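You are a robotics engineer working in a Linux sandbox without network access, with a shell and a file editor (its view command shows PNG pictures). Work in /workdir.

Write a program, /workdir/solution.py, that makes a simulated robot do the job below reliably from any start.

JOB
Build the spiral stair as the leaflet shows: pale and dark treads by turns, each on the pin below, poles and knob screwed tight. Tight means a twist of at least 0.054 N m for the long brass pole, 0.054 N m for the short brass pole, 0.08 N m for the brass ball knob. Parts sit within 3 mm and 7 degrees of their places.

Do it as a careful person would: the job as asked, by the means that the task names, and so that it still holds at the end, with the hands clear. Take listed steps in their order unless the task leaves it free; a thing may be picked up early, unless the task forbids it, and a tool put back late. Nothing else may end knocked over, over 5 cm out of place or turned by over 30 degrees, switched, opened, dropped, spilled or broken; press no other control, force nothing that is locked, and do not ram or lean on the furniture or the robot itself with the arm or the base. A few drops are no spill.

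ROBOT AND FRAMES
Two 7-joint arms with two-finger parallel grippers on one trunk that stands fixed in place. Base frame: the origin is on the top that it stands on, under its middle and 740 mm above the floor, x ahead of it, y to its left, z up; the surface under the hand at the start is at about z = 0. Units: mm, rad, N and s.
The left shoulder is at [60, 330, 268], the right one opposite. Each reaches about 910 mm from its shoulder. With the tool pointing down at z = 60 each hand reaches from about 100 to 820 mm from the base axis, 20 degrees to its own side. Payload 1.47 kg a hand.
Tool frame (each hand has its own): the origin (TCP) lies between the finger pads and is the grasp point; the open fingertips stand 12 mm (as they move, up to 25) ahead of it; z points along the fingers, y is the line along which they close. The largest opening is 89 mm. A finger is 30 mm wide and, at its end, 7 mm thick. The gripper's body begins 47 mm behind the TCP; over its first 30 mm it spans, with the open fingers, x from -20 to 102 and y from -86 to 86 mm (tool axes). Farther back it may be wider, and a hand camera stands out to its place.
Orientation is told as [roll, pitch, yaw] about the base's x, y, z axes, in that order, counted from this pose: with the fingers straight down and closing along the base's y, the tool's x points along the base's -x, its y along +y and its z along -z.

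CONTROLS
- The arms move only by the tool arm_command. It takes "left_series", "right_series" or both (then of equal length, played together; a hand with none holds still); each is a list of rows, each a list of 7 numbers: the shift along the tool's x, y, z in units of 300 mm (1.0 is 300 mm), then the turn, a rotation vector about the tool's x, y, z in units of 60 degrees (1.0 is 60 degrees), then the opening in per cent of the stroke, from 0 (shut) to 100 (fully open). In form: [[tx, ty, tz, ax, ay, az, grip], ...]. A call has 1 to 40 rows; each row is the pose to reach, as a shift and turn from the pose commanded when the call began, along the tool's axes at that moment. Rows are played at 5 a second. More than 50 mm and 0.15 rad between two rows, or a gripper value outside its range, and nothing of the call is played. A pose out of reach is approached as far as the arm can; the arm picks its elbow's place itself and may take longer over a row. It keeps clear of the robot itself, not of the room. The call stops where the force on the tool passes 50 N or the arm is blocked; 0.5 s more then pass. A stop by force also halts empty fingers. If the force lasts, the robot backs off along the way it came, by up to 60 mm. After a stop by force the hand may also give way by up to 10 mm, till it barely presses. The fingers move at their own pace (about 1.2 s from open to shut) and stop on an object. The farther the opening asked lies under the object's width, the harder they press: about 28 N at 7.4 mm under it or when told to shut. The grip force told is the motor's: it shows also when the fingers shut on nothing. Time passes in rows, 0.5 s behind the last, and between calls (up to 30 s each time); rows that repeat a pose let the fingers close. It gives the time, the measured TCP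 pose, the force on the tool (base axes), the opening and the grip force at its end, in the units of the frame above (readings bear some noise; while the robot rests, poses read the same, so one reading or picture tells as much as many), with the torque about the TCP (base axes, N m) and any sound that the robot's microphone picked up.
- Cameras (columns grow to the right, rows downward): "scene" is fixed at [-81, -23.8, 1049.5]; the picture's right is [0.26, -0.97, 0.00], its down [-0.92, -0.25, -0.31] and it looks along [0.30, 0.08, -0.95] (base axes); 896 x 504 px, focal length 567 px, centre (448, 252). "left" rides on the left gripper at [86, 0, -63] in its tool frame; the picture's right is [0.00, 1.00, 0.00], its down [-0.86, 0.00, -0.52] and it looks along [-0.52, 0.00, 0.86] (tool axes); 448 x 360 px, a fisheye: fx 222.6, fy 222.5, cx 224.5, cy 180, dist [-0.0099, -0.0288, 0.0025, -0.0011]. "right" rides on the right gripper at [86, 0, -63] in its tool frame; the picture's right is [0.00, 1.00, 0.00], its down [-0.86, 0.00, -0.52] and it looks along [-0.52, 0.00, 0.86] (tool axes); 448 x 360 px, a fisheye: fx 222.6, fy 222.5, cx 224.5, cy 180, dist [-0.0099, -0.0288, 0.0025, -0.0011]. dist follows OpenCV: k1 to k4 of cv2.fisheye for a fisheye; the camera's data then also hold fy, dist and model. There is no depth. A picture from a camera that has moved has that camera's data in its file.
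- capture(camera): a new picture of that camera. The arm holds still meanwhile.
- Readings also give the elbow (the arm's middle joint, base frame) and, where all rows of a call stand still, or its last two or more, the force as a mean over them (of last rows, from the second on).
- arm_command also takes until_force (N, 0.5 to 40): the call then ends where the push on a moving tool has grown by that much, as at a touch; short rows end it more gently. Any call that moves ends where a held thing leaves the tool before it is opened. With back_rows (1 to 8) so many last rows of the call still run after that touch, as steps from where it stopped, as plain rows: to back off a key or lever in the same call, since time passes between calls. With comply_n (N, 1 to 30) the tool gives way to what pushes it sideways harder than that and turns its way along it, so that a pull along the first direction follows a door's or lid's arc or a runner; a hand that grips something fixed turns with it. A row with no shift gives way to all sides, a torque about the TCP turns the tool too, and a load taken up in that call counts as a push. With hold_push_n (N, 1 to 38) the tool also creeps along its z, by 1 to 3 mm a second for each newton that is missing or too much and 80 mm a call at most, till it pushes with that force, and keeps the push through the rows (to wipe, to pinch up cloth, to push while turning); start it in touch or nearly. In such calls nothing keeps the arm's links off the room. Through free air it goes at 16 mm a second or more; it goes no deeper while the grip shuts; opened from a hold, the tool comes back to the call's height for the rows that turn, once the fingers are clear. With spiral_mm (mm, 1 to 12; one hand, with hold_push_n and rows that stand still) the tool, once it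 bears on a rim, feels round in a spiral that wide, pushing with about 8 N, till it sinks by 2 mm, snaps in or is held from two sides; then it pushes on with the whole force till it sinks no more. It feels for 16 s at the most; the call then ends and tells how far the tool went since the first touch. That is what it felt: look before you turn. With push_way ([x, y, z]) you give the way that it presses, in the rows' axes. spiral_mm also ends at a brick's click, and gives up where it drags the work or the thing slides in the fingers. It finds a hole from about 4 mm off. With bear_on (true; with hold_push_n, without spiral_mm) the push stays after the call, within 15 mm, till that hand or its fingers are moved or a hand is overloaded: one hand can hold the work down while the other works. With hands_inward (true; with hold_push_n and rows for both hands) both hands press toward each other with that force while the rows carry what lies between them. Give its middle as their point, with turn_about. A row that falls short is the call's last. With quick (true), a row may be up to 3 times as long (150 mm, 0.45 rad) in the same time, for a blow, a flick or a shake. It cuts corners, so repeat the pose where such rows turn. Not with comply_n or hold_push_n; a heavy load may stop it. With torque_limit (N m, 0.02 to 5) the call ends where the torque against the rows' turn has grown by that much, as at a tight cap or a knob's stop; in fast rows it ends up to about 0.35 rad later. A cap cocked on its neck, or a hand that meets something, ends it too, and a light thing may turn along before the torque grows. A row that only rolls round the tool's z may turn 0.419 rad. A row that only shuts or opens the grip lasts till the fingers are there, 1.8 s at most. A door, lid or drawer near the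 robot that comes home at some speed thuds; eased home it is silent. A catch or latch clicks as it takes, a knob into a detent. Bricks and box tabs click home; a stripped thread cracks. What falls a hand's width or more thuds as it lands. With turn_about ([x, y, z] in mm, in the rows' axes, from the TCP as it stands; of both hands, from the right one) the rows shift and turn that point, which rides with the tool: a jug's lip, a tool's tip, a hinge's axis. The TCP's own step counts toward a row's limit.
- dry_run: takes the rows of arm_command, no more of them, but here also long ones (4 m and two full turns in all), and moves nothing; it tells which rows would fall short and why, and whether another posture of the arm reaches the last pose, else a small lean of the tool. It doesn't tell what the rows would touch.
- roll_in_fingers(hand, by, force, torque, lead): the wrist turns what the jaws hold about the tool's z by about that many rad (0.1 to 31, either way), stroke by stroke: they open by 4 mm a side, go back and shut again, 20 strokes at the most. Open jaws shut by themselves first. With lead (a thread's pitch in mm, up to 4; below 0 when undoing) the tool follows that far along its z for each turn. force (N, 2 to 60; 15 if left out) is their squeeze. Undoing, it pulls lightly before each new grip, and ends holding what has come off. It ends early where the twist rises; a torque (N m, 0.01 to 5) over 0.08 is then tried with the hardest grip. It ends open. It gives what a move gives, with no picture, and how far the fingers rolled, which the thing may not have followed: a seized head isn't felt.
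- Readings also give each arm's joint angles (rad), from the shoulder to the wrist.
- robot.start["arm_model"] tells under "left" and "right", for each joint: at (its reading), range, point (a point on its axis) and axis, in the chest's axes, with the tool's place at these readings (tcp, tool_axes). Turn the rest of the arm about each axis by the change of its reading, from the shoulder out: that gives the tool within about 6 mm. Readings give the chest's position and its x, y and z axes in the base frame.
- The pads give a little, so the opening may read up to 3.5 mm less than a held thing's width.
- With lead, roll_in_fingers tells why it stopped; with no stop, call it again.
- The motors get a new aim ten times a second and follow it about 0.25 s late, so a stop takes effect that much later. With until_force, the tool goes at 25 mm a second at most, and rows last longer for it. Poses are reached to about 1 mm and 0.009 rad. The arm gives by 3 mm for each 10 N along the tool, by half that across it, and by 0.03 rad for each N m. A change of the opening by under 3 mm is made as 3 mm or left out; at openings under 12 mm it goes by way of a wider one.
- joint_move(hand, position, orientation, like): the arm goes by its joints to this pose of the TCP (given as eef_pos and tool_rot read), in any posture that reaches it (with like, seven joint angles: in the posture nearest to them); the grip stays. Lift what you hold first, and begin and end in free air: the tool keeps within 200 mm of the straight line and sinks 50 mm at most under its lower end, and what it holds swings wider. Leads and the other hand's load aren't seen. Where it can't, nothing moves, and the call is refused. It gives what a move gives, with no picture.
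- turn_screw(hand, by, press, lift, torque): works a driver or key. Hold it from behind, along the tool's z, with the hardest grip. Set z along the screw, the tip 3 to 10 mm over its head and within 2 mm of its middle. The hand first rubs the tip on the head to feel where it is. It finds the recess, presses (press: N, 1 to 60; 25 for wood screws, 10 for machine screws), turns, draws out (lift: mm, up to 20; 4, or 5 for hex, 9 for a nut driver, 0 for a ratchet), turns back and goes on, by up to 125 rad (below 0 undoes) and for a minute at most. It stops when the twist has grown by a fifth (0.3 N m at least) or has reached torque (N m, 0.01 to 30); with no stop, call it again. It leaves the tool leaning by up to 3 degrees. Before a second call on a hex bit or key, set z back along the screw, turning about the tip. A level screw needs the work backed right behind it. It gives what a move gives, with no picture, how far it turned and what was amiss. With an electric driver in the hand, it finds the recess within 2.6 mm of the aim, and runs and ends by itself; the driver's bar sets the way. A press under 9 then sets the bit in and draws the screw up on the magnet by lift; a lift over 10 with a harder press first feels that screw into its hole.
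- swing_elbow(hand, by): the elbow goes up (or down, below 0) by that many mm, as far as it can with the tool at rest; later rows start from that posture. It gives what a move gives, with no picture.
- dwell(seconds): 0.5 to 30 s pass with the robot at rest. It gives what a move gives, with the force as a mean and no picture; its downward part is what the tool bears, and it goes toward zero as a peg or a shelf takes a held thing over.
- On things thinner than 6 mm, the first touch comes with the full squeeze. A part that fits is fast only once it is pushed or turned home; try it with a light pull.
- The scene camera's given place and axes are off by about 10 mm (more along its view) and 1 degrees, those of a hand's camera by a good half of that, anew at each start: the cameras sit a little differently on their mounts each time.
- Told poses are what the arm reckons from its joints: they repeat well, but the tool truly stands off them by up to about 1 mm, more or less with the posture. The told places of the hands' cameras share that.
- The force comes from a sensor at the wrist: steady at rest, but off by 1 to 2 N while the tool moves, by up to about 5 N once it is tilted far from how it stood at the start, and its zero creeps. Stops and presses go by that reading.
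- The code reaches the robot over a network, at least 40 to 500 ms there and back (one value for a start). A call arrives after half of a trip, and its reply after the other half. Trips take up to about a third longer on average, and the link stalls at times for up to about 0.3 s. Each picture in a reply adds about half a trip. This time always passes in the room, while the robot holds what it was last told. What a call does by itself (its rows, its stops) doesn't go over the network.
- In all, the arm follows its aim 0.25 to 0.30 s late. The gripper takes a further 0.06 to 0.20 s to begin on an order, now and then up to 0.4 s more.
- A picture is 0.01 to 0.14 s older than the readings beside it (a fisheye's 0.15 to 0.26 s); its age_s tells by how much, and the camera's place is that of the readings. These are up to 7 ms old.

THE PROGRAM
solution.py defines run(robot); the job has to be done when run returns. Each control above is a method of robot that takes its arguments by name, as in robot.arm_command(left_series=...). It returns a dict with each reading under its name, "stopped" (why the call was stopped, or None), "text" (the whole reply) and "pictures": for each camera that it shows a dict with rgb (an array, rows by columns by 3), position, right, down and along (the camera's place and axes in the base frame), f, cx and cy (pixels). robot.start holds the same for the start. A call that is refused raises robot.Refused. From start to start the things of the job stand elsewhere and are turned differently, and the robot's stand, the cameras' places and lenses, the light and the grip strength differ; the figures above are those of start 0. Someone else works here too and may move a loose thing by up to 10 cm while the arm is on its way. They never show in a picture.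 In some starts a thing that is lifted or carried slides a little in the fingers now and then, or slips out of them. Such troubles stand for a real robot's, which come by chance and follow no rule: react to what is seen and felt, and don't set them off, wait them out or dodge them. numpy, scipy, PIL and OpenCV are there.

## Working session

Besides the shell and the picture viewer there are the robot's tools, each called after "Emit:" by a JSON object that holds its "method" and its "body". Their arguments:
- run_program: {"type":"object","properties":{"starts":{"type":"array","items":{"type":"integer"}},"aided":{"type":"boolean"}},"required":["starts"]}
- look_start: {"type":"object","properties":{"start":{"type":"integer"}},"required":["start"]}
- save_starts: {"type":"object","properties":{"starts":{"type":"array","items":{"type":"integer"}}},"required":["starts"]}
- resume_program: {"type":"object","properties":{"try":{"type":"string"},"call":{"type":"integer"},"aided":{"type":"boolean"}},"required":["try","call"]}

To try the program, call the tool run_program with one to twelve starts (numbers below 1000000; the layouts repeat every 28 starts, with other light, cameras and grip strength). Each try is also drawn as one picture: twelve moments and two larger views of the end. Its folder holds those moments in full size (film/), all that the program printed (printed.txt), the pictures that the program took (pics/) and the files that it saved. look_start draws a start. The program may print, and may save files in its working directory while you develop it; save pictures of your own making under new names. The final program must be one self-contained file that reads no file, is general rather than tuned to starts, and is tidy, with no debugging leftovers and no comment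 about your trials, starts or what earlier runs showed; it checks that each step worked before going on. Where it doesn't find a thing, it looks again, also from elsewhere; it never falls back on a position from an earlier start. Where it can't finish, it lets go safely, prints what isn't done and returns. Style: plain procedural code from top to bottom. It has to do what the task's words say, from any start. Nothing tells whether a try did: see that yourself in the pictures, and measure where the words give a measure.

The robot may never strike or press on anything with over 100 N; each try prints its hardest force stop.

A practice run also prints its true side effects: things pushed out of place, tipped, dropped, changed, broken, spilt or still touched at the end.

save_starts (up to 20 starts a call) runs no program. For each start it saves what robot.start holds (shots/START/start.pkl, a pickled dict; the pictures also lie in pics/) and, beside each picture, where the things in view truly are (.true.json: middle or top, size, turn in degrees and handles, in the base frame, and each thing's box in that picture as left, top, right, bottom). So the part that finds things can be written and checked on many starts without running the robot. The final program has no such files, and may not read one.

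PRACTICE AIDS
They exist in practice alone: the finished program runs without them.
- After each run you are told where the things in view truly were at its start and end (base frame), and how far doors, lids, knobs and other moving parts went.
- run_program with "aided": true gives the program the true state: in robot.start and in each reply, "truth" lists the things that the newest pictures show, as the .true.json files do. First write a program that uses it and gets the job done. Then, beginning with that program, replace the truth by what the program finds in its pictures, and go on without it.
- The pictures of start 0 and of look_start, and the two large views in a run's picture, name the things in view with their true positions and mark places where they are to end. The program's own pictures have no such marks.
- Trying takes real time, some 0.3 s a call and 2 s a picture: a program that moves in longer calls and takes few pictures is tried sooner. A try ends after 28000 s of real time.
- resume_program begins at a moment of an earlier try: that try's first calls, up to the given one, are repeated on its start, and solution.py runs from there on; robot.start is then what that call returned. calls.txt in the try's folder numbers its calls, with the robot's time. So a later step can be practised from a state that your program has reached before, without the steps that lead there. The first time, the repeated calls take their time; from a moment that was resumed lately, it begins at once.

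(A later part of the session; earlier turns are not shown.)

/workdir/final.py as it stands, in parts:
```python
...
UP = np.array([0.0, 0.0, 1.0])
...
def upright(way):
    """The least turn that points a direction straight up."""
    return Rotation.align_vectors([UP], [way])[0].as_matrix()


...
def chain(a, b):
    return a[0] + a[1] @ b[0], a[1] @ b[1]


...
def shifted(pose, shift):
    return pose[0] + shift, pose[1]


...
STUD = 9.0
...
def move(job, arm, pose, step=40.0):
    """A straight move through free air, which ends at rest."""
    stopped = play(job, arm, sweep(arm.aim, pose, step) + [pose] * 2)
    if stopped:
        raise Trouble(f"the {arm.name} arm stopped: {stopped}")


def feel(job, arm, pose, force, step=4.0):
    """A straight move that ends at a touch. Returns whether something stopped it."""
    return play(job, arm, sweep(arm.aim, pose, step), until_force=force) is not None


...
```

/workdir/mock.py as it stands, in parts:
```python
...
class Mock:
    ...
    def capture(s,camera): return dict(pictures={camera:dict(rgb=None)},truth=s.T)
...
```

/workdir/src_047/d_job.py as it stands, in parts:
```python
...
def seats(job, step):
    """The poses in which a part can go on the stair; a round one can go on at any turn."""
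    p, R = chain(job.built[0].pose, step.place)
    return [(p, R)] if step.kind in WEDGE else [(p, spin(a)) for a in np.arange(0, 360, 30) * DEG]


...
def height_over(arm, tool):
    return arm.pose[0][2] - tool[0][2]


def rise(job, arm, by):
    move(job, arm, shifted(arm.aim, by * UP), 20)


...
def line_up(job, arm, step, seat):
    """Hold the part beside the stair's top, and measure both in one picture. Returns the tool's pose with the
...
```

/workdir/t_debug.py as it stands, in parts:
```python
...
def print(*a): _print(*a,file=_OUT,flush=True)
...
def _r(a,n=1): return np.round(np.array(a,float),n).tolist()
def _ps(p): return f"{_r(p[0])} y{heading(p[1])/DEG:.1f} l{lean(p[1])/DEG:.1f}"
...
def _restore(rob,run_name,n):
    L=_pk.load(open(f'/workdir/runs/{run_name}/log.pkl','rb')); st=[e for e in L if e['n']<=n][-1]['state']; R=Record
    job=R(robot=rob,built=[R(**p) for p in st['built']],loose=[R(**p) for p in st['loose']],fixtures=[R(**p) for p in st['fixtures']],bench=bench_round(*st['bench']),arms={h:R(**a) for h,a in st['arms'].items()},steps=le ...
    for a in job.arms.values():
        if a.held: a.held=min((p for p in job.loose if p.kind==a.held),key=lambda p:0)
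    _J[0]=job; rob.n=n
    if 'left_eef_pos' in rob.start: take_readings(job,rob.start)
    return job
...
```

```bash
cd /workdir && cat src/d_job.py
```

```text
# ---------------------------------------------------------------- taking stock

# Where the cameras look from: ahead of the plinth, out to the arm's own side, height, pitch, turn in degrees.
PLINTH_TOUR = [(-70, 0, 230, 0.1, 20), (80, 20, 250, 0.2, 180)]
CLOSE_TOUR = [(-70, 0, 240, 0.1, 60), (30, 70, 240, 0.3, 100), (30, -70, 240, 0.3, 100)]
WIDE_TOUR = {"left": [(0, -40, 300, 0.4, 100), (-20, 220, 310, 0.2, 60), (60, 330, 310, 0.3, 120)],
             "right": [(20, -30, 320, 0.3, 80), (20, 160, 310, 0.3, 100), (0, 310, 310, 0.3, 90)]}


def look(job, arm):
    return make_view(job.robot.capture(camera=arm.name)["pictures"][arm.name], arm)


def tour(job, arm, stops):
    """Pictures from these stops, or from higher up where something is in the way."""
    views = []
    if arm.grip < 100:
        set_grip(job, arm, 100)
    for ahead, out, height, pitch, degrees in stops:
        for more in (0, 40, 80, 120, 160):
            pose = camera_over(job.bench.middle + [ahead, -arm.side * out], height + more, pitch, -arm.side * degrees * DEG)
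            if find_route(job, arm, pose, 12):
                travel(job, arm, pose)
                views.append(look(job, arm))
                break
    return views


def stair(job):
    return [(part.kind, part.place) for part in job.built]


def set_stair(job, pose):
    for part in job.built:
        part.pose = chain((np.array([*pose[0][:2], MAT_TOP]), spin(heading(pose[1]))), part.place)


def seats(job, step):
    """The poses in which a part can go on the stair; a round one can go on at any turn."""
    p, R = chain(job.built[0].pose, step.place)
    return [(p, R)] if step.kind in WEDGE else [(p, spin(a)) for a in np.arange(0, 360, 30) * DEG]


def tip_height(job):
    """How high the topmost stud's tip stands."""
    return MAT_TOP + BOSS_TOP + STUD + sum(POLE_BODY.get(part.kind, 0) for part in job.built)


def on_pole(job, pose):
    return norm(pose[0][:2] - job.built[0].pose[0][:2]) < 5


def first_sight(views):
    """The plinth's pose and quality in the best of these pictures from cameras that are not calibrated yet."""
    return max([(None, 0.0)] + [find_stair([view], (120, 520, -340, 170), alone("plinth"), DEPTH_ERRORS) for view in views],
               key=lambda entry: entry[1])


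def find_bench(job):
    """Find the plinth, learn how the hand cameras sit, and return the pictures taken meanwhile."""
    right, left = job.arms["right"], job.arms["left"]
    views = tour(job, right, [(0, 90, 330, 0.3, 90)]) + tour(job, left, [(0, 140, 330, 0.3, 90)])
    pose, mark = first_sight(views)
    for stop in ((-40, 170, 330, 0.3, 60), (0, 30, 330, 0.3, 110)):
        if mark < 0.5:
            park(job, left)
            pose, mark = first_sight(tour(job, right, [stop]))
    if mark < 0.5:
        raise Trouble("the plinth is not to be seen")
    job.bench, job.built = bench_round(*pose[0][:2]), [Record(kind="plinth", place=(np.zeros(3), np.eye(3)))]
    set_stair(job, pose)
    for arm in (left, right):
        park(job, partner(job, arm))
        views += tour(job, arm, WIDE_TOUR[arm.name][::-1])
        for change in ((0, 0, 0, 0, 0), (20, 40, 40, 0.1, 30), (-20, -30, 60, 0, -40)):
            views += tour(job, arm, np.array(PLINTH_TOUR) + change)
            if pose := calibrate([view for view in views if view.arm is arm], job.built[0].pose):
                break
        else:
            raise Trouble(f"the {arm.name} camera does not make out the plinth")
        job.bench = bench_round(*pose[0][:2])
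        set_stair(job, pose)
    return views


def follow_stair(job, views):
    """Find the stair again, where it was or anywhere near. Returns whether it was found."""
    x, y, _ = job.built[0].pose[0]
    near = best_views(views, job.built[0].pose[0])
    poses = [fit(near, stair(job), (job.built[0].pose[0], spin(a) @ job.built[0].pose[1]), LEVEL) for a in (0, 4 * DEG, -4 * DEG)]
    pose, mark = max(((pose, quality(near, stair(job), pose)) for pose in poses), key=lambda entry: entry[1])
    if mark < 0.4:
        pose, mark = max((pose, mark), find_stair(views, (x - 160, x + 160, y - 200, y + 200), stair(job)),
                         key=lambda entry: entry[1])
    if mark > 0.3:
        set_stair(job, pose)
    return mark > 0.3


def left_on_pole(job, views, kind):
    """A step that hangs on the pole at whatever height and turn, or None."""
    seat = chain(job.built[0].pose, job.steps[0].place)[0]
    near = best_views(views, seat + 30 * UP, 4)
    guesses = [(seat + z * UP, spin(a) @ DROOP)
               for z in np.arange(0, tip_height(job) - seat[2], 3) for a in np.arange(0, 360, 4) * DEG]
    part = near and best_fit(near, kind, likeliest(near, kind, guesses, 5), (1, 1, 5, 0.05, 0.05, 0.3), outlines(job.built))
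    return part if part and part.quality > GOOD and on_pole(job, part.pose) and part.pose[0][2] > seat[2] - 5 else None


def missing(job):
    """The kinds of the parts that are still needed and have not been found."""
    kinds = [step.kind for step in job.steps]
    for part in job.loose:
        kinds.remove(part.kind)
    return kinds


def tell_colours(job, views, before):
    """Treads that have not moved keep their colour; of the others the lightest are the pale ones."""
    treads, unknown = [part for part in job.loose if part.kind == "tread"], []
    for part in treads:
        same = [old for old in before if old.kind == "tread" and old.seen and at_pose(old.pose, part.pose, 8, 0.2)]
        part.pale, part.seen = bool(same) and same[0].pale, True
        unknown += [] if same else [(brightness(views, part), part)]
    lacking = sum(step.pale for step in job.steps) - sum(part.pale for part in treads)
    for rank, (light, part) in enumerate(sorted(unknown, key=lambda entry: -entry[0])):
        part.seen = "tread" not in missing(job)
        part.pale = rank < lacking if part.seen else light > 1.15


def take_stock(job, views, spots=()):
    """Find the stair and the parts that are still to go on it; fallen ones are looked for round the spots.
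    Returns whether all were found."""
    if not follow_stair(job, views):
        return False
    x, y = job.bench.middle
    area, before, doubtful = (x - 230, x + 260, y - 470, y + 470), job.loose, []
    job.loose, job.blocked = [], []
    for part in find_steps(views, area, job.built, len(job.steps) + 10) if len(job.steps) > 1 else ():
        (job.loose if part.quality > GOOD and part.kind in missing(job) else doubtful).append(part)
    for kind in POLE_BODY:
        if kind in missing(job):
            poles = [part for part in job.loose if part.kind in POLE_BODY]
            job.loose += filter(None, [find_pole(views, area, kind, job.built, poles)])
    feet = [part.pose[0] for part in job.loose if part.kind in POLE_BODY]
    if len(feet) == 2 and abs(norm(feet[0] - feet[1]) - 56) < 4:
        job.fixtures = [Record(kind="holder", pose=((feet[0] + feet[1]) / 2, spin(np.arctan2(*(feet[0] - feet[1])[1::-1]))))]
    knob = find_knob(views, area, outlines(things(job)), job.built)
    job.loose += [knob] if knob and knob.quality > GOOD else []
    if job.steps[0].kind in WEDGE and job.steps[0].kind in missing(job):
        job.loose += filter(None, [left_on_pole(job, views, job.steps[0].kind)])
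    hints = [middle_of(part)[:2] for part in doubtful[:2] + [knob] if part and part.quality > 0.42 and part.kind in missing(job)]
    for spot in [*spots[:1], *hints, *spots[1:]]:
        for kind in missing(job)[:3]:
            job.loose = apart(job.loose + list(filter(None, [find_fallen(views, kind, spot, outlines(things(job)))])))
    tell_colours(job, views, before)
    return not missing(job)


def survey(job, part=None):
    """Look closely where a part was last and over the whole mat, and again from elsewhere while any is missing."""
    views, spots = [], []
    if part:
        spots = [middle_of(part)[:2]]
        ahead, left = spots[0] - job.bench.middle
        arm = job.arms[HANDS[int(left > 0)]]
        park(job, partner(job, arm))
        views += tour(job, arm, np.array(CLOSE_TOUR) + [ahead, abs(left), 50 * (part.kind in POLE_BODY), 0, 0])
    for ahead, out, degrees in ((0, 0, 0), (-50, 45, -30), (45, -45, 30)):
        for arm in sorted(job.arms.values(), key=lambda arm: arm.parked):
            park(job, partner(job, arm))
            views += tour(job, arm, np.array(WIDE_TOUR[arm.name]) + [ahead, out, 0, 0, degrees])
        everywhere = [job.bench.middle + [x, y] for y in (0, 190, -190, 380, -380) for x in (110, -90)]
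        if take_stock(job, views, spots + everywhere * (ahead != 0)):
            return


# ---------------------------------------------------------------- ways to hold a part

OPENING = 45   # per cent, round a part
HOVER = 75.0


def grip_of(spot, between, R, width, mark=0.0, mounts=False, back=0.0):
    """A way to hold a part, with a spot of it at a point between the fingers: the tool's pose in the part's axes, the
    width it takes, a mark against it, whether the part can go on the stair like that, and how far the hand has to
    come and go along its fingers."""
    return Record(pose=(spot - R @ between, R), width=width, mark=mark, mounts=mounts, back=back)


def slant(pitch, yaw):
    return tool_axes(0, pitch * DEG, yaw * DEG)


def clear_of_rest(kind, grip, way):
    """Whether an open hand that comes from this way misses what stands up on a step, other than what it grips."""
    rest = SPHERES[kind][SPHERES[kind][:, 2] > 7]
    rest = rest[norm(rest[:, :2] - outward(grip.pose, 22 * UP)[:2]) > 8]
    return all(box_gap(hand_boxes(OPENING * 0.89), np.c_[inward(shifted(grip.pose, far * way), rest[:, :3]), rest[:, 3]]) > 1
               for far in range(0, 60, 10))


def step_grips(kind):
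    """A step is mounted by its hub, with the hand leaning back so that the pole passes between palm and camera.
    To be shifted it may be taken from any side, a tread also by its baluster."""
    behind = WEDGE[kind] / DEG - 180
    mounting = [grip_of(9.9 * UP, [4, 0, 25], slant(28, behind + aside), 24, abs(aside) / 6, True)
                for aside in range(-45, 46, 15)]
    stances = [(8.5, 0, 0), (10.5, -4, 22), (11.5, -4, 40), (10.5, 4, -22)]
    stances += [(11.5, 0, 0), (12.5, -6, 22), (12.5, -8, 40), (12, -6, 55), (12, 6, -45)]   # for one that leans on the mat's edge
    shifting = [grip_of(height * UP, [x, 0, 25], slant(pitch, behind + aside), 24, abs(pitch) / 10 + height - 8.5)
                for height, x, pitch in stances for aside in range(0, 360, 20)]
    if kind == "tread":
        shifting += [grip_of(np.array([*polar(63.2, 10.5), height]), [4 * np.sign(pitch), 0, 25], slant(pitch, yaw),
                             2.5, 12 + 3 * (pitch < 0))
                     for height, pitch in ((28, 26), (32, 40), (36, 55), (28, -26), (32, -40)) for yaw in range(0, 360, 20)]
    return mounting + [grip for grip in shifting if clear_of_rest(kind, grip, UP)]


def step_pinches(kind):
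    """A step that has fallen over is pinched by the faces of its plate or of its hub."""
    middle, half = WEDGE[kind] / DEG, WEDGE[kind] / DEG - 1.2   # its sides run this far to the left and right
    edges = [(np.add(polar(along, middle + side * half), polar(2, middle + side * (half + 90))), middle + side * (half + 90), 6)
             for side in (1, -1) for along in (34, 58)]
    edges += [((0, 0), middle + aside, RISE) for aside in (135, 180, 225)]
    pinches = []
    for xy, outside, width in edges:
        for aside in (0, 25, -25, 50, -50):
            z = np.array([*polar(-1, outside + aside), 0])
            pinches += [grip_of(np.array([*xy, width / 2]), [0, 0, 25 if width < RISE else 20],
                                np.array([np.cross(y, z), y, z]).T, width, abs(aside) / 10, back=25) for y in (UP, -UP)]
    return [grip for grip in pinches if clear_of_rest(kind, grip, -grip.pose[1][:, 2])]


def lying_grips(spot, between, rest, widths):
    """Grips on a round part that lies like this; widths tells what it measures at each turn of the hand."""
    grips = [grip_of(rest @ spot, between, slant(pitch, yaw + back), width, width / 2 + abs(pitch - 5) / 10)
             for pitch in (0, 30, -30) for yaw, width in widths.items() for back in (0, 180)]
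    for grip in grips:
        grip.pose = chain((np.zeros(3), rest.T), grip.pose)
    return grips


def knob_grips():
    """Along its axis to screw it on, slanting to stand it up, and from any side to shift it as it stands or lies."""
    ball_middle, turns = BALL_MIDDLE * UP, range(0, 360, 30)
    return ([grip_of(ball_middle, [0, 0, 15], slant(0, yaw), 24, 0, True) for yaw in turns]
            + [grip_of(ball_middle, [0, 0, 18], slant(pitch, 180), 24, abs(pitch - 53) / 3) for pitch in (48, 53, 58)]
            + [grip_of(ball_middle, [0, 0, 18], slant(30, yaw), 24, 10) for yaw in turns]
            + lying_grips(16 * UP, [0, 0, 19], KNOB_LYING, {0: 24, 15: 24, -15: 24, 40: 31, -40: 31, 65: 33, -65: 33, 90: 31}))


def pole_grips(body):
    """Along its axis to screw it on, slanting to stand it up, and across to shift it as it lies."""
    middle = (body / 2 + 8) * UP
    return ([grip_of((body - 9) * UP, [0, 0, 0], slant(0, yaw), 12, 0, True) for yaw in range(0, 360, 30)]
            + [grip_of(middle, [-4, 0, 24], slant(-pitch, 0), 12, abs(pitch - 45) / 3) for pitch in (35, 45, 55)]
            + [grip_of(middle, [4, 0, 23], slant(59, 180), 12, 5)]
            + lying_grips(middle, [0, 0, 22], turn([0, 90 * DEG, 0]), {0: 12}))


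GRIPS = {"tread": step_grips("tread"), "landing": step_grips("landing"), "knob": knob_grips(),
         **{kind: pole_grips(body) for kind, body in POLE_BODY.items()}}
PINCHES = {kind: step_pinches(kind) for kind in WEDGE}


# ---------------------------------------------------------------- planning a step

def drawn_back(tool, grip):
    return shifted(tool, -grip.back * tool[1][:, 2])


def hover(job, pose):
    """How far a part has to be lifted from a pose to be clear."""
    return max(HOVER, (tip_height(job) + 15 - pose[0][2]) * on_pole(job, pose))


def room(job, arm, tool, grip, rise, cloud):
    """The smallest gap round an open hand that comes down on a pose."""
    near = drawn_back(tool, grip)
    over = shifted(near, rise * UP)
    q = posture(arm, over) if tool[1][2, 2] < -0.5 else None
    if not within_limits(arm, q, 0.15):
        return -np.inf
    return line_gap(job, arm, q, sweep(over, near, 30) + [tool] * bool(grip.back), OPENING * 0.89, cloud)[0]


def imagine(job, arm, tool, part=None, grip=None):
    """The job and the arm as they would be with this hand at a pose, holding a part, and the other at rest."""
    arms = {name: Record(**vars(real)) for name, real in job.arms.items()}
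    for ghost in arms.values():
        ghost.aim = tool if ghost.name == arm.name else rest_pose(job, ghost)
        ghost.q, ghost.width, ghost.grip = posture(ghost, ghost.aim), OPENING * 0.89, OPENING
    arms[arm.name].held, arms[arm.name].in_hand = part, grip and invert(grip.pose)
< truncated lines 295-458 >
...ose, grip.pose), grip), lift * UP))
    see_again(job, part, look(job, arm))
    tool = chain(part.pose, grip.pose)
    near = drawn_back(tool, grip)
    move(job, arm, shifted(near, (lift - 5) * UP))
    if (feel(job, arm, shifted(near, 8 * UP), 6) or grip.back and feel(job, arm, near, 5, 2.0) or feel(job, arm, tool, 5, 1.5)):
        if norm(arm.pose[0] - tool[0]) > 4:
            raise Trouble("something is in the fingers' way")
        rise(job, arm, 1.5)
    set_grip(job, arm, 0)
    if abs(arm.width - grip.width) > max(0.22 * grip.width, 1.6):
        set_grip(job, arm, OPENING)
        raise Trouble("the fingers did not close on it as they should")
    arm.held, arm.in_hand, arm.holding = part, chain(invert(arm.pose), part.pose), grip
    arm.in_hand[0][1] = invert(grip.pose)[0][1]   # the fingers have centred it
    if on_pole(job, part.pose) and feel(job, arm, shifted(arm.aim, (lift - 10) * UP), 15):
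        raise Trouble("it does not come off the pole")
    rise(job, arm, 10 if on_pole(job, part.pose) else lift)
    check_hold(job, arm)


def see_load(job, arm, view):
    """Measure how the held part sits in the fingers, where it may have slid. Returns whether it was made out."""
    check_hold(job, arm)
    kind = arm.held.kind
    if kind == "knob":   # its ball hides the rest
        return True

    def slid(x, z, pitch, twist):
        R, pinch = turn([0, pitch, 0]) @ turn(twist * arm.in_hand[1][:, 2]), np.array([0, 0, 20])
        return chain(view.tool, chain((pinch - R @ pinch + [x, 0, z], R), arm.in_hand))

    slides, pitches = (0, 3, 6, 9, -4), (0, 0.04, -0.04, 0.1, -0.1, 0.2, -0.2, 0.35, -0.35)
    if kind in WEDGE:
        ways = product((-3, 0, 3, 6), slides, pitches, np.arange(-18, 19, 3) * DEG)
        guesses = [slid(0, z, 0, 0) for z in slides] + [slid(0, 0, pitch, 0) for pitch in pitches[1:]]
        guesses += likeliest([view], kind, [slid(*how) for how in ways], 3)
        freedom, doubt = (3, 3, 3, 0.1, 0.1, 0.1), 0.04
    else:   # a pole points away from the camera, so that a slide is easily seen where there is none
        guesses = [slid(0, z, pitch, 0) for z, pitch in product(slides[:4], pitches[:7])]
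        freedom, doubt = (1, 1, 0.1, 0.01, 0.01, 0.01), 0.2
    seen, other = best_fit([view], kind, guesses[:1], freedom), best_fit([view], kind, guesses[1:], freedom)
    seen = other if other.quality > seen.quality + doubt else seen
    if seen.quality > 0.35:
        arm.in_hand = chain(invert(view.tool), seen.pose)
    return seen.quality > 0.35


def let_go(job, arm, by):
    release(job, arm)
    set_grip(job, arm, OPENING)
    if arm.holding.back:
        move(job, arm, drawn_back(arm.aim, arm.holding), 3)
    rise(job, arm, by)


def put_down(job, arm, pose):
    travel(job, arm, shifted(chain(pose, invert(arm.in_hand)), HOVER * UP))
    see_load(job, arm, look(job, arm))
    tool = chain(pose, invert(arm.in_hand))
    move(job, arm, shifted(tool, (HOVER - 5) * UP))
    if not feel(job, arm, shifted(tool, 6 * UP), 6):
        feel(job, arm, shifted(tool, -6 * UP), 4, 1.0)
    if height_over(arm, tool) > 8:
        job.blocked.append(Record(kind=arm.held.kind, pose=pose))
        raise Trouble("something lies where it was to be put down")
    part = arm.held
    let_go(job, arm, HOVER)
    part.pose = shifted(part.pose, (pose[0][2] - part.pose[0][2]) * UP)


def put_aside(job, arm):
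    """Put the held part down wherever there is room for it."""
    part = arm.held
    grip = Record(**{**vars(arm.holding), "pose": invert(arm.in_hand)})
    hold = Record(arm=arm, grip=grip, over=shifted(arm.aim, 20 * UP), clouds=clouds_for(job, arm, part))
    way = first_that_fits(job, part, [hold], resting_places(job, part))
    put_down(job, arm, way.goal if way else part.pose)


# ---------------------------------------------------------------- building

PROBES = [(0, 0)] + [polar(size, a) for size, count in ((1.0, 6), (1.9, 12)) for a in np.arange(count) * 360 / count]
SIDEWAYS_STIFFNESS = 2.5   # N per mm
SINKS = {"tread": 7, "landing": 7, "long pole": 4.5, "short pole": 4.5, "knob": 2}   # at least, once it is past the rim
PINS = {"plinth": np.array([*polar(57.2, 120), 32]), "tread": np.array([*polar(57.2, 30), 20])}
TIGHT = {"long pole": 0.085, "short pole": 0.085, "knob": 0.135}   # N m, over half as much again as is asked
THREAD = {"long pole": 6 * np.pi, "short pole": 6 * np.pi, "knob": 12 * np.pi}   # the turn that runs it down


def see_axis(job, step, view, blockers):
    """Where the stair's axis stands at its top. A step goes by the pole, a round part by the boss or hub round the stud."""
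    top = [part for part in job.built if part.kind in POLE_BODY][-1] if step.kind in WEDGE else job.built[-1]
    blockers, freedom = blockers + outlines(part for part in job.built if part is not top), (2, 2, 0.01, 1e-4, 1e-4, 1e-4)
    if step.kind in WEDGE:
        return fit([view], alone(top.kind), top.pose, freedom, (3, 2, 1.5), blockers)[0][:2]
    guesses = [shifted(top.pose, [x, y, 0]) for x, y in product((0, -2, 2), repeat=2)]
    return best_fit([view], "hub" if top.kind in WEDGE else "boss", guesses, freedom, blockers).pose[0][:2]


def line_up(job, arm, step, seat):
    """Hold the part beside the stair's top, and measure both in one picture. Returns the tool's pose with the
    part seated."""
    travel(job, arm, beside_stair(job, step.kind, seat, chain(seat, invert(arm.in_hand))))
    view = look(job, arm)
    if not see_load(job, arm, view):
        raise Trouble("it cannot be made out in the fingers")
    load = chain(view.tool, arm.in_hand)
    blockers = [(step.kind, load)]
    pose = fit([view], stair(job), job.built[0].pose, LEVEL, blockers=blockers)
    if quality([view], stair(job), pose, blockers) < 0.3:
        raise Trouble("the stair is no longer where it was")
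    set_stair(job, pose)
    R = seats(job, step)[0][1] if step.kind in WEDGE else upright(load[1][:, 2]) @ load[1]
    return chain((np.array([*see_axis(job, step, view, blockers), seat[0][2]]), R), invert(arm.in_hand))


def enter(job, arm, tool, rim):
    """Lower the part past a rim that lies this high over its seat, trying round about if it catches there.
    Returns the tool's pose with the part seated."""
    if feel(job, arm, shifted(tool, (rim + 5) * UP), 6, 2.5):
        raise Trouble("it does not go over the stud")
    probes, heights, level, sinks = list(PROBES), {}, rim + 1, SINKS[arm.held.kind]
    highest = rim + (3 if arm.held.kind in WEDGE else 7)   # a step can also catch on the stud, above its rim
    while probes:
        probe = probes.pop(0)
        aim = shifted(tool, [*probe, 0])
        move(job, arm, shifted(aim, (level + 4) * UP), 10)
        unloaded = arm.force
        feel(job, arm, shifted(aim, (rim - 8) * UP), 4, 0.5)
        check_hold(job, arm)
        heights[probe] = height_over(arm, aim)
        if heights[probe] < level - sinks:
            return shifted(aim, (arm.force - unloaded) * [1, 1, 0] / SIDEWAYS_STIFFNESS)
        rise(job, arm, level + 4 - heights[probe])
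        level, deepest = np.clip(heights[probe], level, highest), min(heights, key=heights.get)
        if heights[deepest] < level - sinks:   # the rim lies higher than was thought: it had gone past it there
            probes.insert(0, deepest)
    raise Trouble("it does not go on")


def turn_to_pin(job, arm):
    """Take a close look at the held step and the one below. Returns the turn that brings its hole over the pin."""
    view = look(job, arm)
    see_load(job, arm, view)
    load, below = chain(view.tool, arm.in_hand), [part for part in job.built if part.kind in PINS][-1]
    guesses = [(below.pose[0], spin(a * DEG) @ below.pose[1]) for a in (0, 2, -2, 4, -4)]
    blockers = [(arm.held.kind, load)] + outlines(part for part in job.built if part is not below)
    seen = best_fit([view], below.kind, guesses, (1, 1, 1, 0.02, 0.02, 0.06), blockers)
    x, y, _ = inward(load, outward(seen.pose if seen.quality > 0.35 else below.pose, PINS[below.kind]))
    return np.arctan2(y, x)


def swung(tool, hub, angle):
    return chain((hub, spin(angle)), shifted(tool, -hub))


def thread_on(job, arm, tool):
    """Slide a step down the pole and on to the pin below, and turn it back by the pins' play, which would add up."""
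    poles = np.vstack([spheres_at(part.kind, chain(invert(tool), part.pose)) for part in job.built if part.kind in POLE_BODY])
    if box_gap(hand_boxes(40), poles) < -1:
        raise Trouble("it has slid so that the hand would meet the pole")
    tool = enter(job, arm, tool, tip_height(job) - STUD - chain(tool, arm.in_hand)[0][2])
    hub, square = chain(tool, arm.in_hand)
    if feel(job, arm, shifted(tool, 8 * UP), 9) and height_over(arm, tool) > 10:
        raise Trouble("it sticks on the pole")
    miss = turn_to_pin(job, arm)
    for _ in range(4):
        tool = swung(tool, hub, np.clip(miss, -6 * DEG, 6 * DEG))
        move(job, arm, shifted(tool, 7 * UP), 5)
        feel(job, arm, shifted(tool, -3 * UP), 5, 1.0)
        miss = turn_to_pin(job, arm)
        if abs(miss) < 1.3 * DEG and height_over(arm, tool) < 2.2:
            twist = turn_between(square, chain(arm.pose, arm.in_hand)[1])[2]
            move(job, arm, swung(arm.aim, hub, -np.clip(twist + 0.5 * DEG, 0, 2 * DEG)))
            return
        rise(job, arm, 6)
    raise Trouble("it does not go down on its pin")


def roll(job, arm, **how):
    reply = take_readings(job, job.robot.roll_in_fingers(hand=arm.name, force=20, **how))
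    arm.aim, arm.grip = arm.pose, arm.width / 0.89
    return abs(reply["fingers rolled"]), reply["stopped"] or ""


def screw_on(job, arm, tool):
    """Set a pole or the knob on the stud below, run it down and tighten it."""
    tool = enter(job, arm, tool, STUD)
    move(job, arm, shifted(tool, (height_over(arm, tool) + 1.5) * UP), 5)   # takes off any sideways load, which would cock it
    feel(job, arm, tool, 4, 0.5)
    total, stopped = 0.0, ""
    while not stopped and total < THREAD[arm.held.kind] + 20:
        rolled, stopped = roll(job, arm, by=31, torque=TIGHT[arm.held.kind], lead=1.0)
        total += max(rolled, 1)
    if "torque asked" not in stopped or total < 0.7 * THREAD[arm.held.kind]:
        roll(job, arm, by=-min(total + 6, 31), lead=-1.0)
        set_grip(job, arm, 0)
        raise Trouble("the thread does not take")


def lift_clear(job, arm):
    """Raise a hand, over the pole's tip if it is at the stair."""
    at_stair = job.built and norm(arm.aim[0][:2] - job.built[0].pose[0][:2]) < 60
    feel(job, arm, shifted(arm.aim, max(tip_height(job) + 60 - arm.aim[0][2] if at_stair else 0, 25) * UP), 15, 5)


def mount(job, arm, step, seat):
    for last in (False, True):
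        try:
            tool = line_up(job, arm, step, seat)
            clear = height_over(arm, tool)
            move(job, arm, shifted(tool, clear * UP))
            (thread_on if step.kind in WEDGE else screw_on)(job, arm, tool)
            break
        except Trouble as trouble:
            if last or arm.held is None:
                raise
            print(f"{step.name}: {trouble}; lining it up again")
            lift_clear(job, arm)
    part = arm.held
    let_go(job, arm, clear + (15 if step.kind in WEDGE else 45))
    place = chain(step.place, (np.zeros(3), DROOP if step.kind in WEDGE else np.eye(3)))
    done = Record(kind=step.kind, place=place, pose=chain(job.built[0].pose, place))
    if step.kind in WEDGE:
        check_seated(job, done, look(job, arm))
    job.loose = [other for other in job.loose if other is not part]
    job.built.append(done)


def check_seated(job, part, view):
    seen = best_fit([view], part.kind, [part.pose], (2, 2, 2, 0.05, 0.05, 0.1), outlines(job.built))
    if seen.quality < 0.3 or not at_pose(seen.pose, part.pose, 6, 6 * DEG):
        raise Trouble("it does not sit as it should")


def back_off(job):
    """After a mishap: lift the hands clear and put down what they still hold."""
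    for arm in job.arms.values():
        if not arm.parked:
            if arm.held is None and arm.grip < OPENING:
                set_grip(job, arm, OPENING)
            lift_clear(job, arm)
        if arm.held:
            check_hold(job, arm)
            put_aside(job, arm)


def try_step(job, step):
    """One try at a step. Returns whether the part is on; if not, job.last is the part that was handled."""
    job.last = None
    job.last, moves = choose(job, step)
    for way in moves:
        try:
            pick_up(job, way.arm, job.last, way.grip)
        except Trouble:
            job.failed.append((way.arm, chain(job.last.pose, way.grip.pose)))
            raise
        if way.on_stair:
            mount(job, way.arm, step, way.goal)
        else:
            put_down(job, way.arm, way.goal)
    return moves[-1].on_stair


def do_step(job, step):
    for tries in range(12):
        try:
            if tries:
                back_off(job)
                survey(job, job.last)
            if try_step(job, step):
                return
        except (Trouble, job.robot.Refused) as trouble:
            print(f"{step.name}: {trouble}")
    raise Trouble(f"too many tries at the {step.name} went wrong")


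def clear_hands(job):
    for arm in sorted(job.arms.values(), key=lambda arm: arm.parked):
        try:
            if arm.held:
                feel(job, arm, shifted(arm.aim, -arm.aim[0][2] * UP), 5)
                let_go(job, arm, HOVER)
            park(job, arm)
        except (Trouble, job.robot.Refused) as trouble:
            print(f"the {arm.name} hand is not clear: {trouble}")


def leaflet():
    """The steps in their order, each with its place in the plinth's axes."""
    def entry(name, kind, height, angle=0.0, pale=False):
        return Record(name=name, kind=kind, pale=pale, place=((BOSS_TOP + height) * UP, spin(angle)))

    treads = [entry(f"tread {k + 1}", "tread", k * RISE, FIRST_PIN + k * 30 * DEG, k % 2 == 0) for k in range(11)]
    return ([entry("long pole", "long pole", 0)] + treads[:7]
            + [entry("short pole", "short pole", POLE_BODY["long pole"])] + treads[7:]
            + [entry("landing", "landing", 11 * RISE, FIRST_PIN + 330 * DEG), entry("knob", "knob", sum(POLE_BODY.values()))])


def new_job(robot):
    job = Record(robot=robot, arms={name: make_arm(robot.start, name) for name in HANDS}, bench=bench_round(320, 0),
                 built=[], loose=[], fixtures=[], blocked=[], failed=[], last=None, margin=4, steps=leaflet())
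    take_readings(job, robot.start)
    for arm in job.arms.values():
        arm.aim = arm.pose
    return job


def run(robot):
    job = new_job(robot)
    try:
        if not take_stock(job, find_bench(job)):
            survey(job)
        while job.steps:
            do_step(job, job.steps[0])
            print(job.steps.pop(0).name, "is on")
    except (Trouble, robot.Refused) as trouble:
        print(f"Stopping: {trouble}. Not done: {', '.join(step.name for step in job.steps)}.")
    clear_hands(job)
```

```bash
cd /workdir; ls runs/050_start211 runs/050_start211/film | head -40; ls runs/048_start211 | head; cat runs/048_start211/printed.txt | grep . | head -40
```

```text
runs/050_start211:
calls.txt
debug.txt
film
film.png
log.pkl
pics
printed.txt
solution.py

runs/050_start211/film:
00_0s.png
01_38s.png
02_66s.png
03_135s.png
04_249s.png
05_346s.png
06_432s.png
07_597s.png
08_743s.png
09_1021s.png
10_1196s.png
11_1371s.png
calls.txt
film
film.png
pics
printed.txt
solution.py
long pole is on
tread 1 is on
tread 2 is on
tread 3 is on
tread 4 is on
tread 5 is on
tread 6 is on
tread 7: the tread slipped out of the fingers
tread 7 is on
short pole is on
tread 8 is on
tread 9 is on
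tread 10 is on
tread 11 is on
landing is on
knob is on
```

View /workdir/runs/048_start211/film.png

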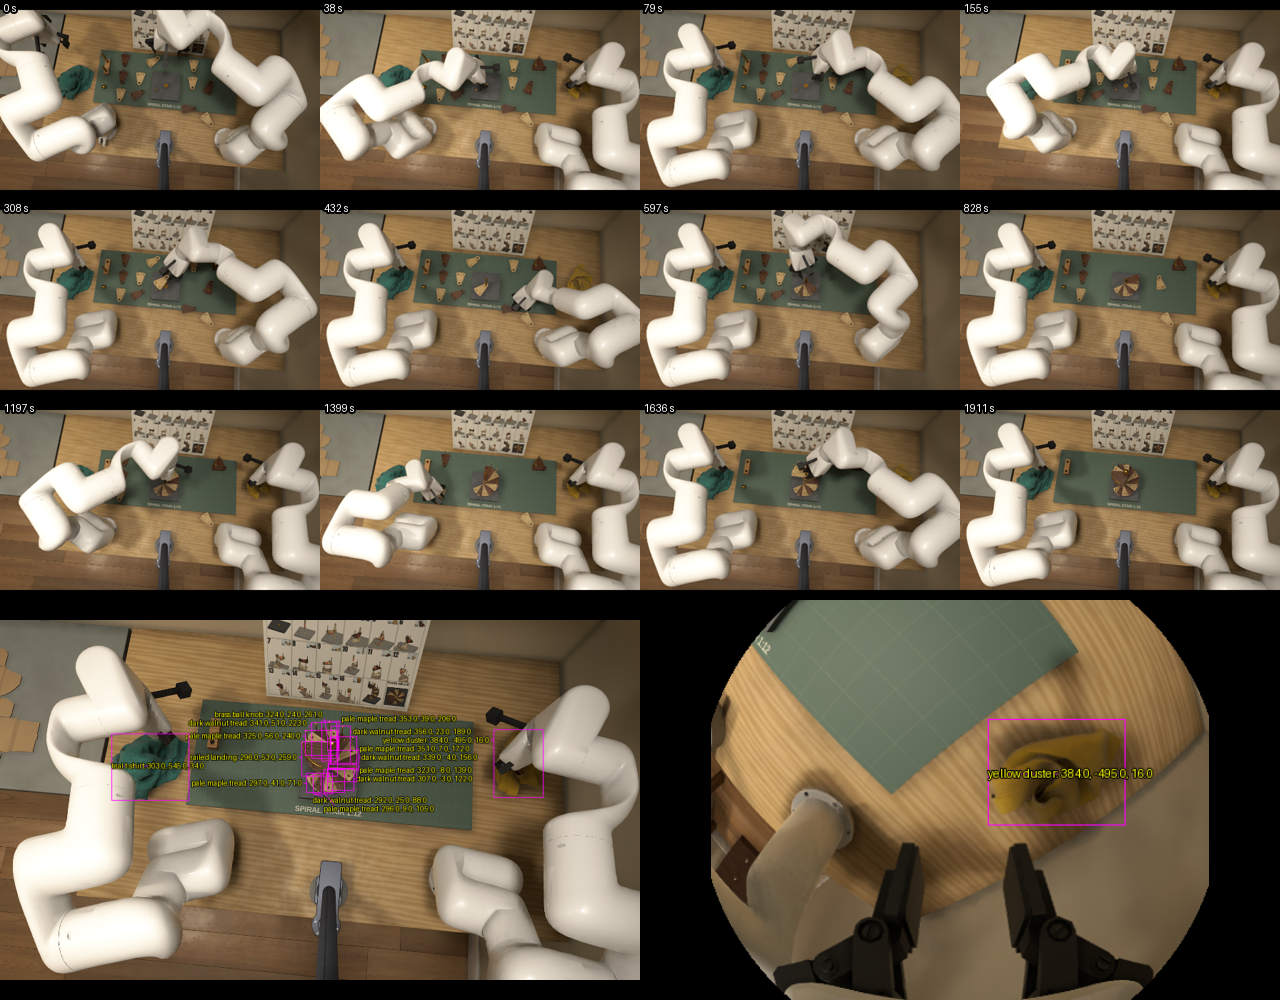

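```bash
cd /workdir && sed -n 415,432p runs/050_start211/calls.txt | cut -c1-330; cat t_x.py; cat t_debug.py | head -120; sed -n 150,202p src/c_motion.py
```

```text
415 1019.0 s joint_move
416 1021.3 s arm_command
417 1021.8 s capture
418 1023.2 s joint_move
419 1024.8 s arm_command
420 1025.3 s capture
421 1027.5 s arm_command
422 1029.0 s arm_command
423 1030.5 s arm_command
424 1035.3 s arm_command
425 1036.9 s arm_command
426 1038.5 s arm_command
427 1041.8 s arm_command
428 1043.4 s arm_command
429 1045.0 s arm_command
430 1048.8 s arm_command
431 1050.3 s arm_command
432 1052.0 s arm_command

def _tr(job,arm,tag):
    T=job.robot.capture(camera=arm.name)['truth']
    for t in T:
        if 'short' in t['name']: print(tag,'pole in tool',_r((np.array(t['centre'])-arm.pose[0])@arm.pose[1]),t['centre'],'tilt',t.get('tilt'),'tool',_ps(arm.pose),'F',_r(arm.force))
        if 'plinth' in t['name'] or 'long' in t['name'] or ('tread' in t['name'] and 165<t['centre'][2]<180): print(tag,t['name'],t['centre'],t['yaw'],t.get('tilt'))
_roll=roll
def roll(job,arm,**how):
    _tr(job,arm,'before roll'); r=_roll(job,arm,**how); _tr(job,arm,'after roll'); return r
def _run(rob):
    job=_restore(rob,'049_start211',414); arm=job.arms['left']
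    for a in job.arms.values(): a.aim=a.pose
    _tr(job,arm,'start'); print('in_hand',_ps(arm.in_hand))
    step=job.steps[0]
    load=chain(arm.pose,arm.in_hand)
    seat=(seats(job,step)[0][0],upright(load[1][:,2])@load[1])
    mount(job,arm,step,seat); _tr(job,arm,'end')


# ======== development wrapper
import pickle as _pk, time as _tm, traceback as _tb, functools as _ft, copy as _cp
_print=print; _OUT=open('debug.txt','w')
def print(*a): _print(*a,file=_OUT,flush=True)
_LOG=[]; _J=[None]; _T={}
def _r(a,n=1): return np.round(np.array(a,float),n).tolist()
def _ps(p): return f"{_r(p[0])} y{heading(p[1])/DEG:.1f} l{lean(p[1])/DEG:.1f}"
def _state(job):
    f=lambda L:[dict(p.__dict__) for p in L]
    return dict(built=f(job.built),loose=f(job.loose),fixtures=f(job.fixtures),nsteps=len(job.steps),bench=job.bench.middle,
      arms={h:{k:(v if k!='held' else (v and v.kind)) for k,v in a.__dict__.items()} for h,a in job.arms.items()})
class _Rob:
    def __init__(s,r): s.r=r; s.n=0; s.start=r.start; s.Refused=r.Refused; s.last=r.start
    def __getattr__(s,k):
        def f(**kw):
            s.n+=1; rep=getattr(s.r,k)(**kw); s.last=rep
            if k=='capture':
                pic=dict(rep['pictures'][kw['camera']]); pic['rgb']=np.array(pic['rgb'])
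                _LOG.append(dict(n=s.n,hand=kw['camera'],pic=pic,truth=rep.get('truth'),state=_cp.deepcopy(_state(_J[0])),where=[x.name for x in _tb.extract_stack()[-6:-1]]))
            if (k=='roll_in_fingers' and rep.get('stopped')) or 'spiral_mm' in kw or (rep.get('stopped') and not ('until_force' in kw and 'as much as was asked' in rep['stopped'])) or 'out of reach' in rep.get('text',''):
                print('   ',s.n,k,[l[:230] for l in rep['text'].split('\n') if not l.startswith(('left_','right_','chest','left j','right j'))],rep.get('left_eef_pos'),rep.get('right_eef_pos'))
            snd=[l for l in rep.get('text','').split('\n') if 'sound' in l.lower() or 'heard' in l.lower()]
            if snd: print('    SOUND',s.n,k,snd)
            return rep
        return f
def _wrap(name,after):
    f=globals()[name]
    @_ft.wraps(f)
    def g(*a,**k):
        before=_cp.deepcopy(a[1].in_hand) if name=='see_load' else _tm.process_time()
        r=f(*a,**k); s=after(r,before,*a,**k)
        if s: print(f'  [{_J[0].robot.n}] {name}',s)
        return r
    globals()[name]=g
_take=take_readings
def take_readings(job,reply):
    _J[0]=job; return _take(job,reply)
_Q=[]
_bf=best_fit
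def best_fit(*a,**k):
    r=_bf(*a,**k); _Q.append(r.quality); _T['fit']=r; return r
_wrap('take_stock',lambda r,t,job,v,sp=(): f"{r} {len(v)}v {_tm.process_time()-t:.0f}s stair {_ps(job.built[0].pose)} "+' '.join(f"{p.kind[:3]}{p.quality:.2f}"+(('P' if p.pale else 'D') if p.kind=='tread' else '')+(f"/l{lean(p.pose[1])/DEG:.0f}" if lean(p.pose[1])>.4 else '') for p in job.loose))
_wrap('choose',lambda r,t,job,st: f"{st.name}: {_ps(r[0].pose)} {_tm.process_time()-t:.1f}s "+' > '.join(f"{m.arm.name} y{heading(m.grip.pose[1])/DEG:.0f} l{180-lean(m.grip.pose[1])/DEG:.0f} w{m.grip.width}"+('' if m.on_stair else ' to '+_ps(m.goal)) for m in r[1]))
_wrap('pick_up',lambda r,t,job,arm,part,grip: f"{_ps(part.pose)} q{_Q[-1]:.2f} w{arm.width}")
_wrap('see_load',lambda r,b,job,arm,view: f"q{_Q[-2]:.2f}/{_Q[-1]:.2f} d{_r(arm.in_hand[0]-b[0])} r{_r(turn_between(b[1],arm.in_hand[1])/DEG)} w{arm.width}")
_wrap('line_up',lambda r,t,job,arm,st,seat: f"stair {_ps(job.built[0].pose)} axis {_r(chain(r,arm.in_hand)[0])} tool {_ps(r)}")
_wrap('feel',lambda r,t,job,arm,pose,force,step=4: (f"{r} off {_r(arm.pose[0]-pose[0])} F{_r(arm.force)} w{arm.width}" if r or step<=1 else None))
_wrap('check_seated',lambda r,t,job,part,view: f"q{_Q[-1]:.2f} d{_r(_T['fit'].pose[0]-part.pose[0])} r{_r(turn_between(part.pose[1],_T['fit'].pose[1])@part.pose[1]/DEG)}")
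_wrap('turn_to_pin',lambda r,t,job,arm: f"{r/DEG:.2f} q{_Q[-1]:.2f} below y{heading(_T['fit'].pose[1])/DEG:.1f} z{arm.pose[0][2]:.1f}")
_wrap('find_fallen',lambda r,t,v,kind,spot,known: f"{kind} at {_r(spot,0)}: "+(f"{_ps(r.pose)} q{r.quality:.2f}" if r else 'none'))
_wrap('left_on_pole',lambda r,t,job,v,kind: f"{bool(r)} {_ps(_T['fit'].pose)} q{_Q[-1]:.2f}")
_ds=do_step
def do_step(job,step):
    _LOG.append(dict(n=job.robot.n,state=_cp.deepcopy(_state(job)),where=['step',step.name])); return _ds(job,step)
def _restore(rob,run_name,n):
    L=_pk.load(open(f'/workdir/runs/{run_name}/log.pkl','rb')); st=[e for e in L if e['n']<=n][-1]['state']; R=Record
    job=R(robot=rob,built=[R(**p) for p in st['built']],loose=[R(**p) for p in st['loose']],fixtures=[R(**p) for p in st['fixtures']],bench=bench_round(*st['bench']),arms={h:R(**a) for h,a in st['arms'].items()},steps=leaflet()[-st['nsteps']:],failed=[],blocked=[],margin=4,last=None)
    for a in job.arms.values():
        if a.held: a.held=min((p for p in job.loose if p.kind==a.held),key=lambda p:0)
    _J[0]=job; rob.n=n
    if 'left_eef_pos' in rob.start: take_readings(job,rob.start)
    return job
_run=run
def run(robot):
    t=_tm.time(); rob=_Rob(robot)
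    try: _run(rob)
    except Exception: print(_tb.format_exc()[-900:])
    print('calls',rob.n,'real',round(_tm.time()-t),'robot',rob.last.get('time'))
    _pk.dump(_LOG,open('log.pkl','wb'))
    _OUT.close(); _print('END calls',rob.n,'real',round(_tm.time()-t),'left',len(_J[0].steps))
    return [(start[0] + share * shift, turn(share * swing) @ start[1]) for share in np.arange(1, rows + 1) / rows]


def after_moving(job, arm, reply):
    take_readings(job, reply)
    arm.parked = False
    if arm.held and "left the tool" in (reply["stopped"] or ""):
        arm.aim = arm.pose
        raise Trouble(f"the {release(job, arm).kind} slipped out of the fingers")
    return reply


def release(job, arm):
    """Note that the hand no longer holds its part, which now rests on whatever was below it."""
    part, arm.held = arm.held, None
    part.pose = chain(arm.pose, arm.in_hand)
    others = np.vstack([spheres_at(other.kind, other.pose) for other in things(job) if other is not part])
    while (part.pose[0][2] + lowest(part.kind, part.pose[1]) > MAT_TOP + 5
           and sphere_gap(spheres_at(part.kind, part.pose), others) > 0):
        part.pose = shifted(part.pose, -5 * UP)
    return part


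def play(job, arm, poses, **options):
    """Send poses to an arm as rows. Returns why it stopped, or None."""
    while poses:
        batch, poses = poses[:40], poses[40:]
        rows = [[*(inward(arm.aim, p) / 300), *(turn_between(arm.aim[1], R) @ arm.aim[1] / (60 * DEG)), arm.grip]
                for p, R in batch]
        reply = after_moving(job, arm, job.robot.arm_command(**{arm.name + "_series": np.array(rows).tolist()}, **options))
        arm.aim = arm.pose if reply["stopped"] or "out of reach" in reply["text"] else batch[-1]
        if reply["stopped"] or not at_pose(arm.pose, batch[-1], 5.0, 0.04):
            return reply["stopped"] or "it fell short"
    return None


def move(job, arm, pose, step=40.0):
    """A straight move through free air, which ends at rest."""
    stopped = play(job, arm, sweep(arm.aim, pose, step) + [pose] * 2)
    if stopped:
        raise Trouble(f"the {arm.name} arm stopped: {stopped}")


def feel(job, arm, pose, force, step=4.0):
    """A straight move that ends at a touch. Returns whether something stopped it."""
    return play(job, arm, sweep(arm.aim, pose, step), until_force=force) is not None


def set_grip(job, arm, percent):
    arm.grip = float(percent)
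    play(job, arm, [arm.aim] * 3)
```

```bash
cd /workdir && cp t_x.py t_x050.py && cat > t_x.py <<'EOF'

def _tr(job,arm,tag):
    T=job.robot.capture(camera=arm.name)['truth']
    s=f"{tag} tool {_ps(arm.pose)} F {_r(arm.force)}"
    for t in T:
        if 'short' in t['name']: s+=f" | pole {t['centre']} t{t.get('tilt')}"
        if 'plinth' in t['name'] or 'long' in t['name']: s+=f" | {t['name'][:5]} {t['centre']} t{t.get('tilt')}"
    print(s)
def _run(rob):
    job=_restore(rob,'049_start211',414); arm=job.arms['left']
    for a in job.arms.values(): a.aim=a.pose
    step=job.steps[0]
    load=chain(arm.pose,arm.in_hand)
    seat=(seats(job,step)[0][0],upright(load[1][:,2])@load[1])
    tool=line_up(job,arm,step,seat)
    clear=height_over(arm,tool)
    move(job,arm,shifted(tool,clear*UP))
    rim=STUD
    feel(job, arm, shifted(tool, (rim + 5) * UP), 6, 2.5)
    move(job, arm, shifted(tool, (rim + 5) * UP), 10)
    _tr(job,arm,'over')
    feel(job, arm, shifted(tool, (rim - 8) * UP), 4, 0.5)
    _tr(job,arm,'down')
    for k in range(9):
        move(job,arm,shifted(arm.aim,1.0*UP))
        _tr(job,arm,f'up {k}')
    for k in range(2):
        feel(job, arm, shifted(tool, (rim - 8) * UP), 4, 0.5)
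        _tr(job,arm,'down')
        rise(job,arm,14-height_over(arm,tool))
        _tr(job,arm,'rise')
EOF
./build.sh t_x.py; sed -n '/^def rise/,/^def see_again/p' src/d_job.py
```

```text
def rise(job, arm, by):
    move(job, arm, shifted(arm.aim, by * UP), 20)


def see_again(job, part, view):
```

Emit:
{"method": "resume_program", "body": {"try": "048_start211", "call": 416, "aided": true}}

```text
start 211: the program ran to its end; ended at 1072 s after 35 calls; force stops 0; side effects: ss top is still touched; picture: runs/051_start211/film.png
truly, at the start (base frame, mm): pale maple tread middle [151.0, -215.0, 34.0], turned 28.0 degrees; dark walnut tread middle [260.0, 170.0, 42.0], turned 107.0 degrees; pale maple tread middle [361.0, -122.0, 42.0], turned -15.0 degrees; dark walnut tread middle [466.0, 278.0, 42.0], turned -15.0 degrees; pale maple tread middle [465.0, 102.0, 42.0], turned 110.0 degrees; dark walnut tread middle [202.0, -117.0, 42.0], turned 80.0 degrees; pale maple tread middle [256.0, 278.0, 42.0], turned -15.0 degrees; dark walnut tread middle [337.0, -231.0, 42.0], turned 148.0 degrees; pale maple tread middle [466.0, -122.0, 42.0], turned -15.0 degrees; dark walnut tread middle [361.0, 278.0, 42.0], turned -15.0 degrees; pale maple tread middle [361.0, 178.0, 42.0], turned -15.0 degrees; railed landing middle [478.0, -268.0, 45.0], turned 26.0 degrees; long brass pole middle [438.0, 365.0, 74.0], turned 90.0 degrees; short brass pole middle [382.0, 365.0, 58.0], turned 90.0 degrees; brass ball knob middle [290.0, 365.0, 26.0], turned 90.0 degrees; teal t-shirt middle [303.0, 545.0, 34.0], its own corners (two of the hem, then the upper outer ends) [[372.0, 545.0, 2.0], [316.0, 545.0, 1.0], [275.0, 639.0, 1.0], [362.0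, 463.0, 5.0]], the middle of its top edge [212.0, 550.0, 2.0], 21% lying open
truly, at the end (base frame, mm): pale maple tread middle [150.0, -215.0, 34.0], turned 28.0 degrees; dark walnut tread middle [340.0, -4.0, 156.0], turned -90.0 degrees; pale maple tread middle [297.0, 41.0, 71.0], turned 120.0 degrees; dark walnut tread middle [466.0, 278.0, 42.0], turned -15.0 degrees; pale maple tread middle [353.0, 7.0, 173.0], turned -60.0 degrees; dark walnut tread middle [292.0, 25.0, 88.0], turned 150.0 degrees; pale maple tread middle [256.0, 278.0, 42.0], turned -15.0 degrees; dark walnut tread middle [308.0, -3.0, 121.0], turned -150.0 degrees; pale maple tread middle [296.0, 9.0, 104.0], turned -180.0 degrees; dark walnut tread middle [361.0, 278.0, 42.0], turned -15.0 degrees; pale maple tread middle [324.0, -8.0, 139.0], turned -119.0 degrees; railed landing middle [478.0, -268.0, 45.0], turned 26.0 degrees; long brass pole middle [325.0, 25.0, 103.0], turned 76.0 degrees; short brass pole middle [325.0, 22.0, 217.0], turned 86.0 degrees; brass ball knob middle [290.0, 365.0, 26.0], turned 90.0 degrees; slate plinth middle [325.0, 25.0, 29.0], turned -90.0 degrees
END calls 449 real 41 left 7
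```

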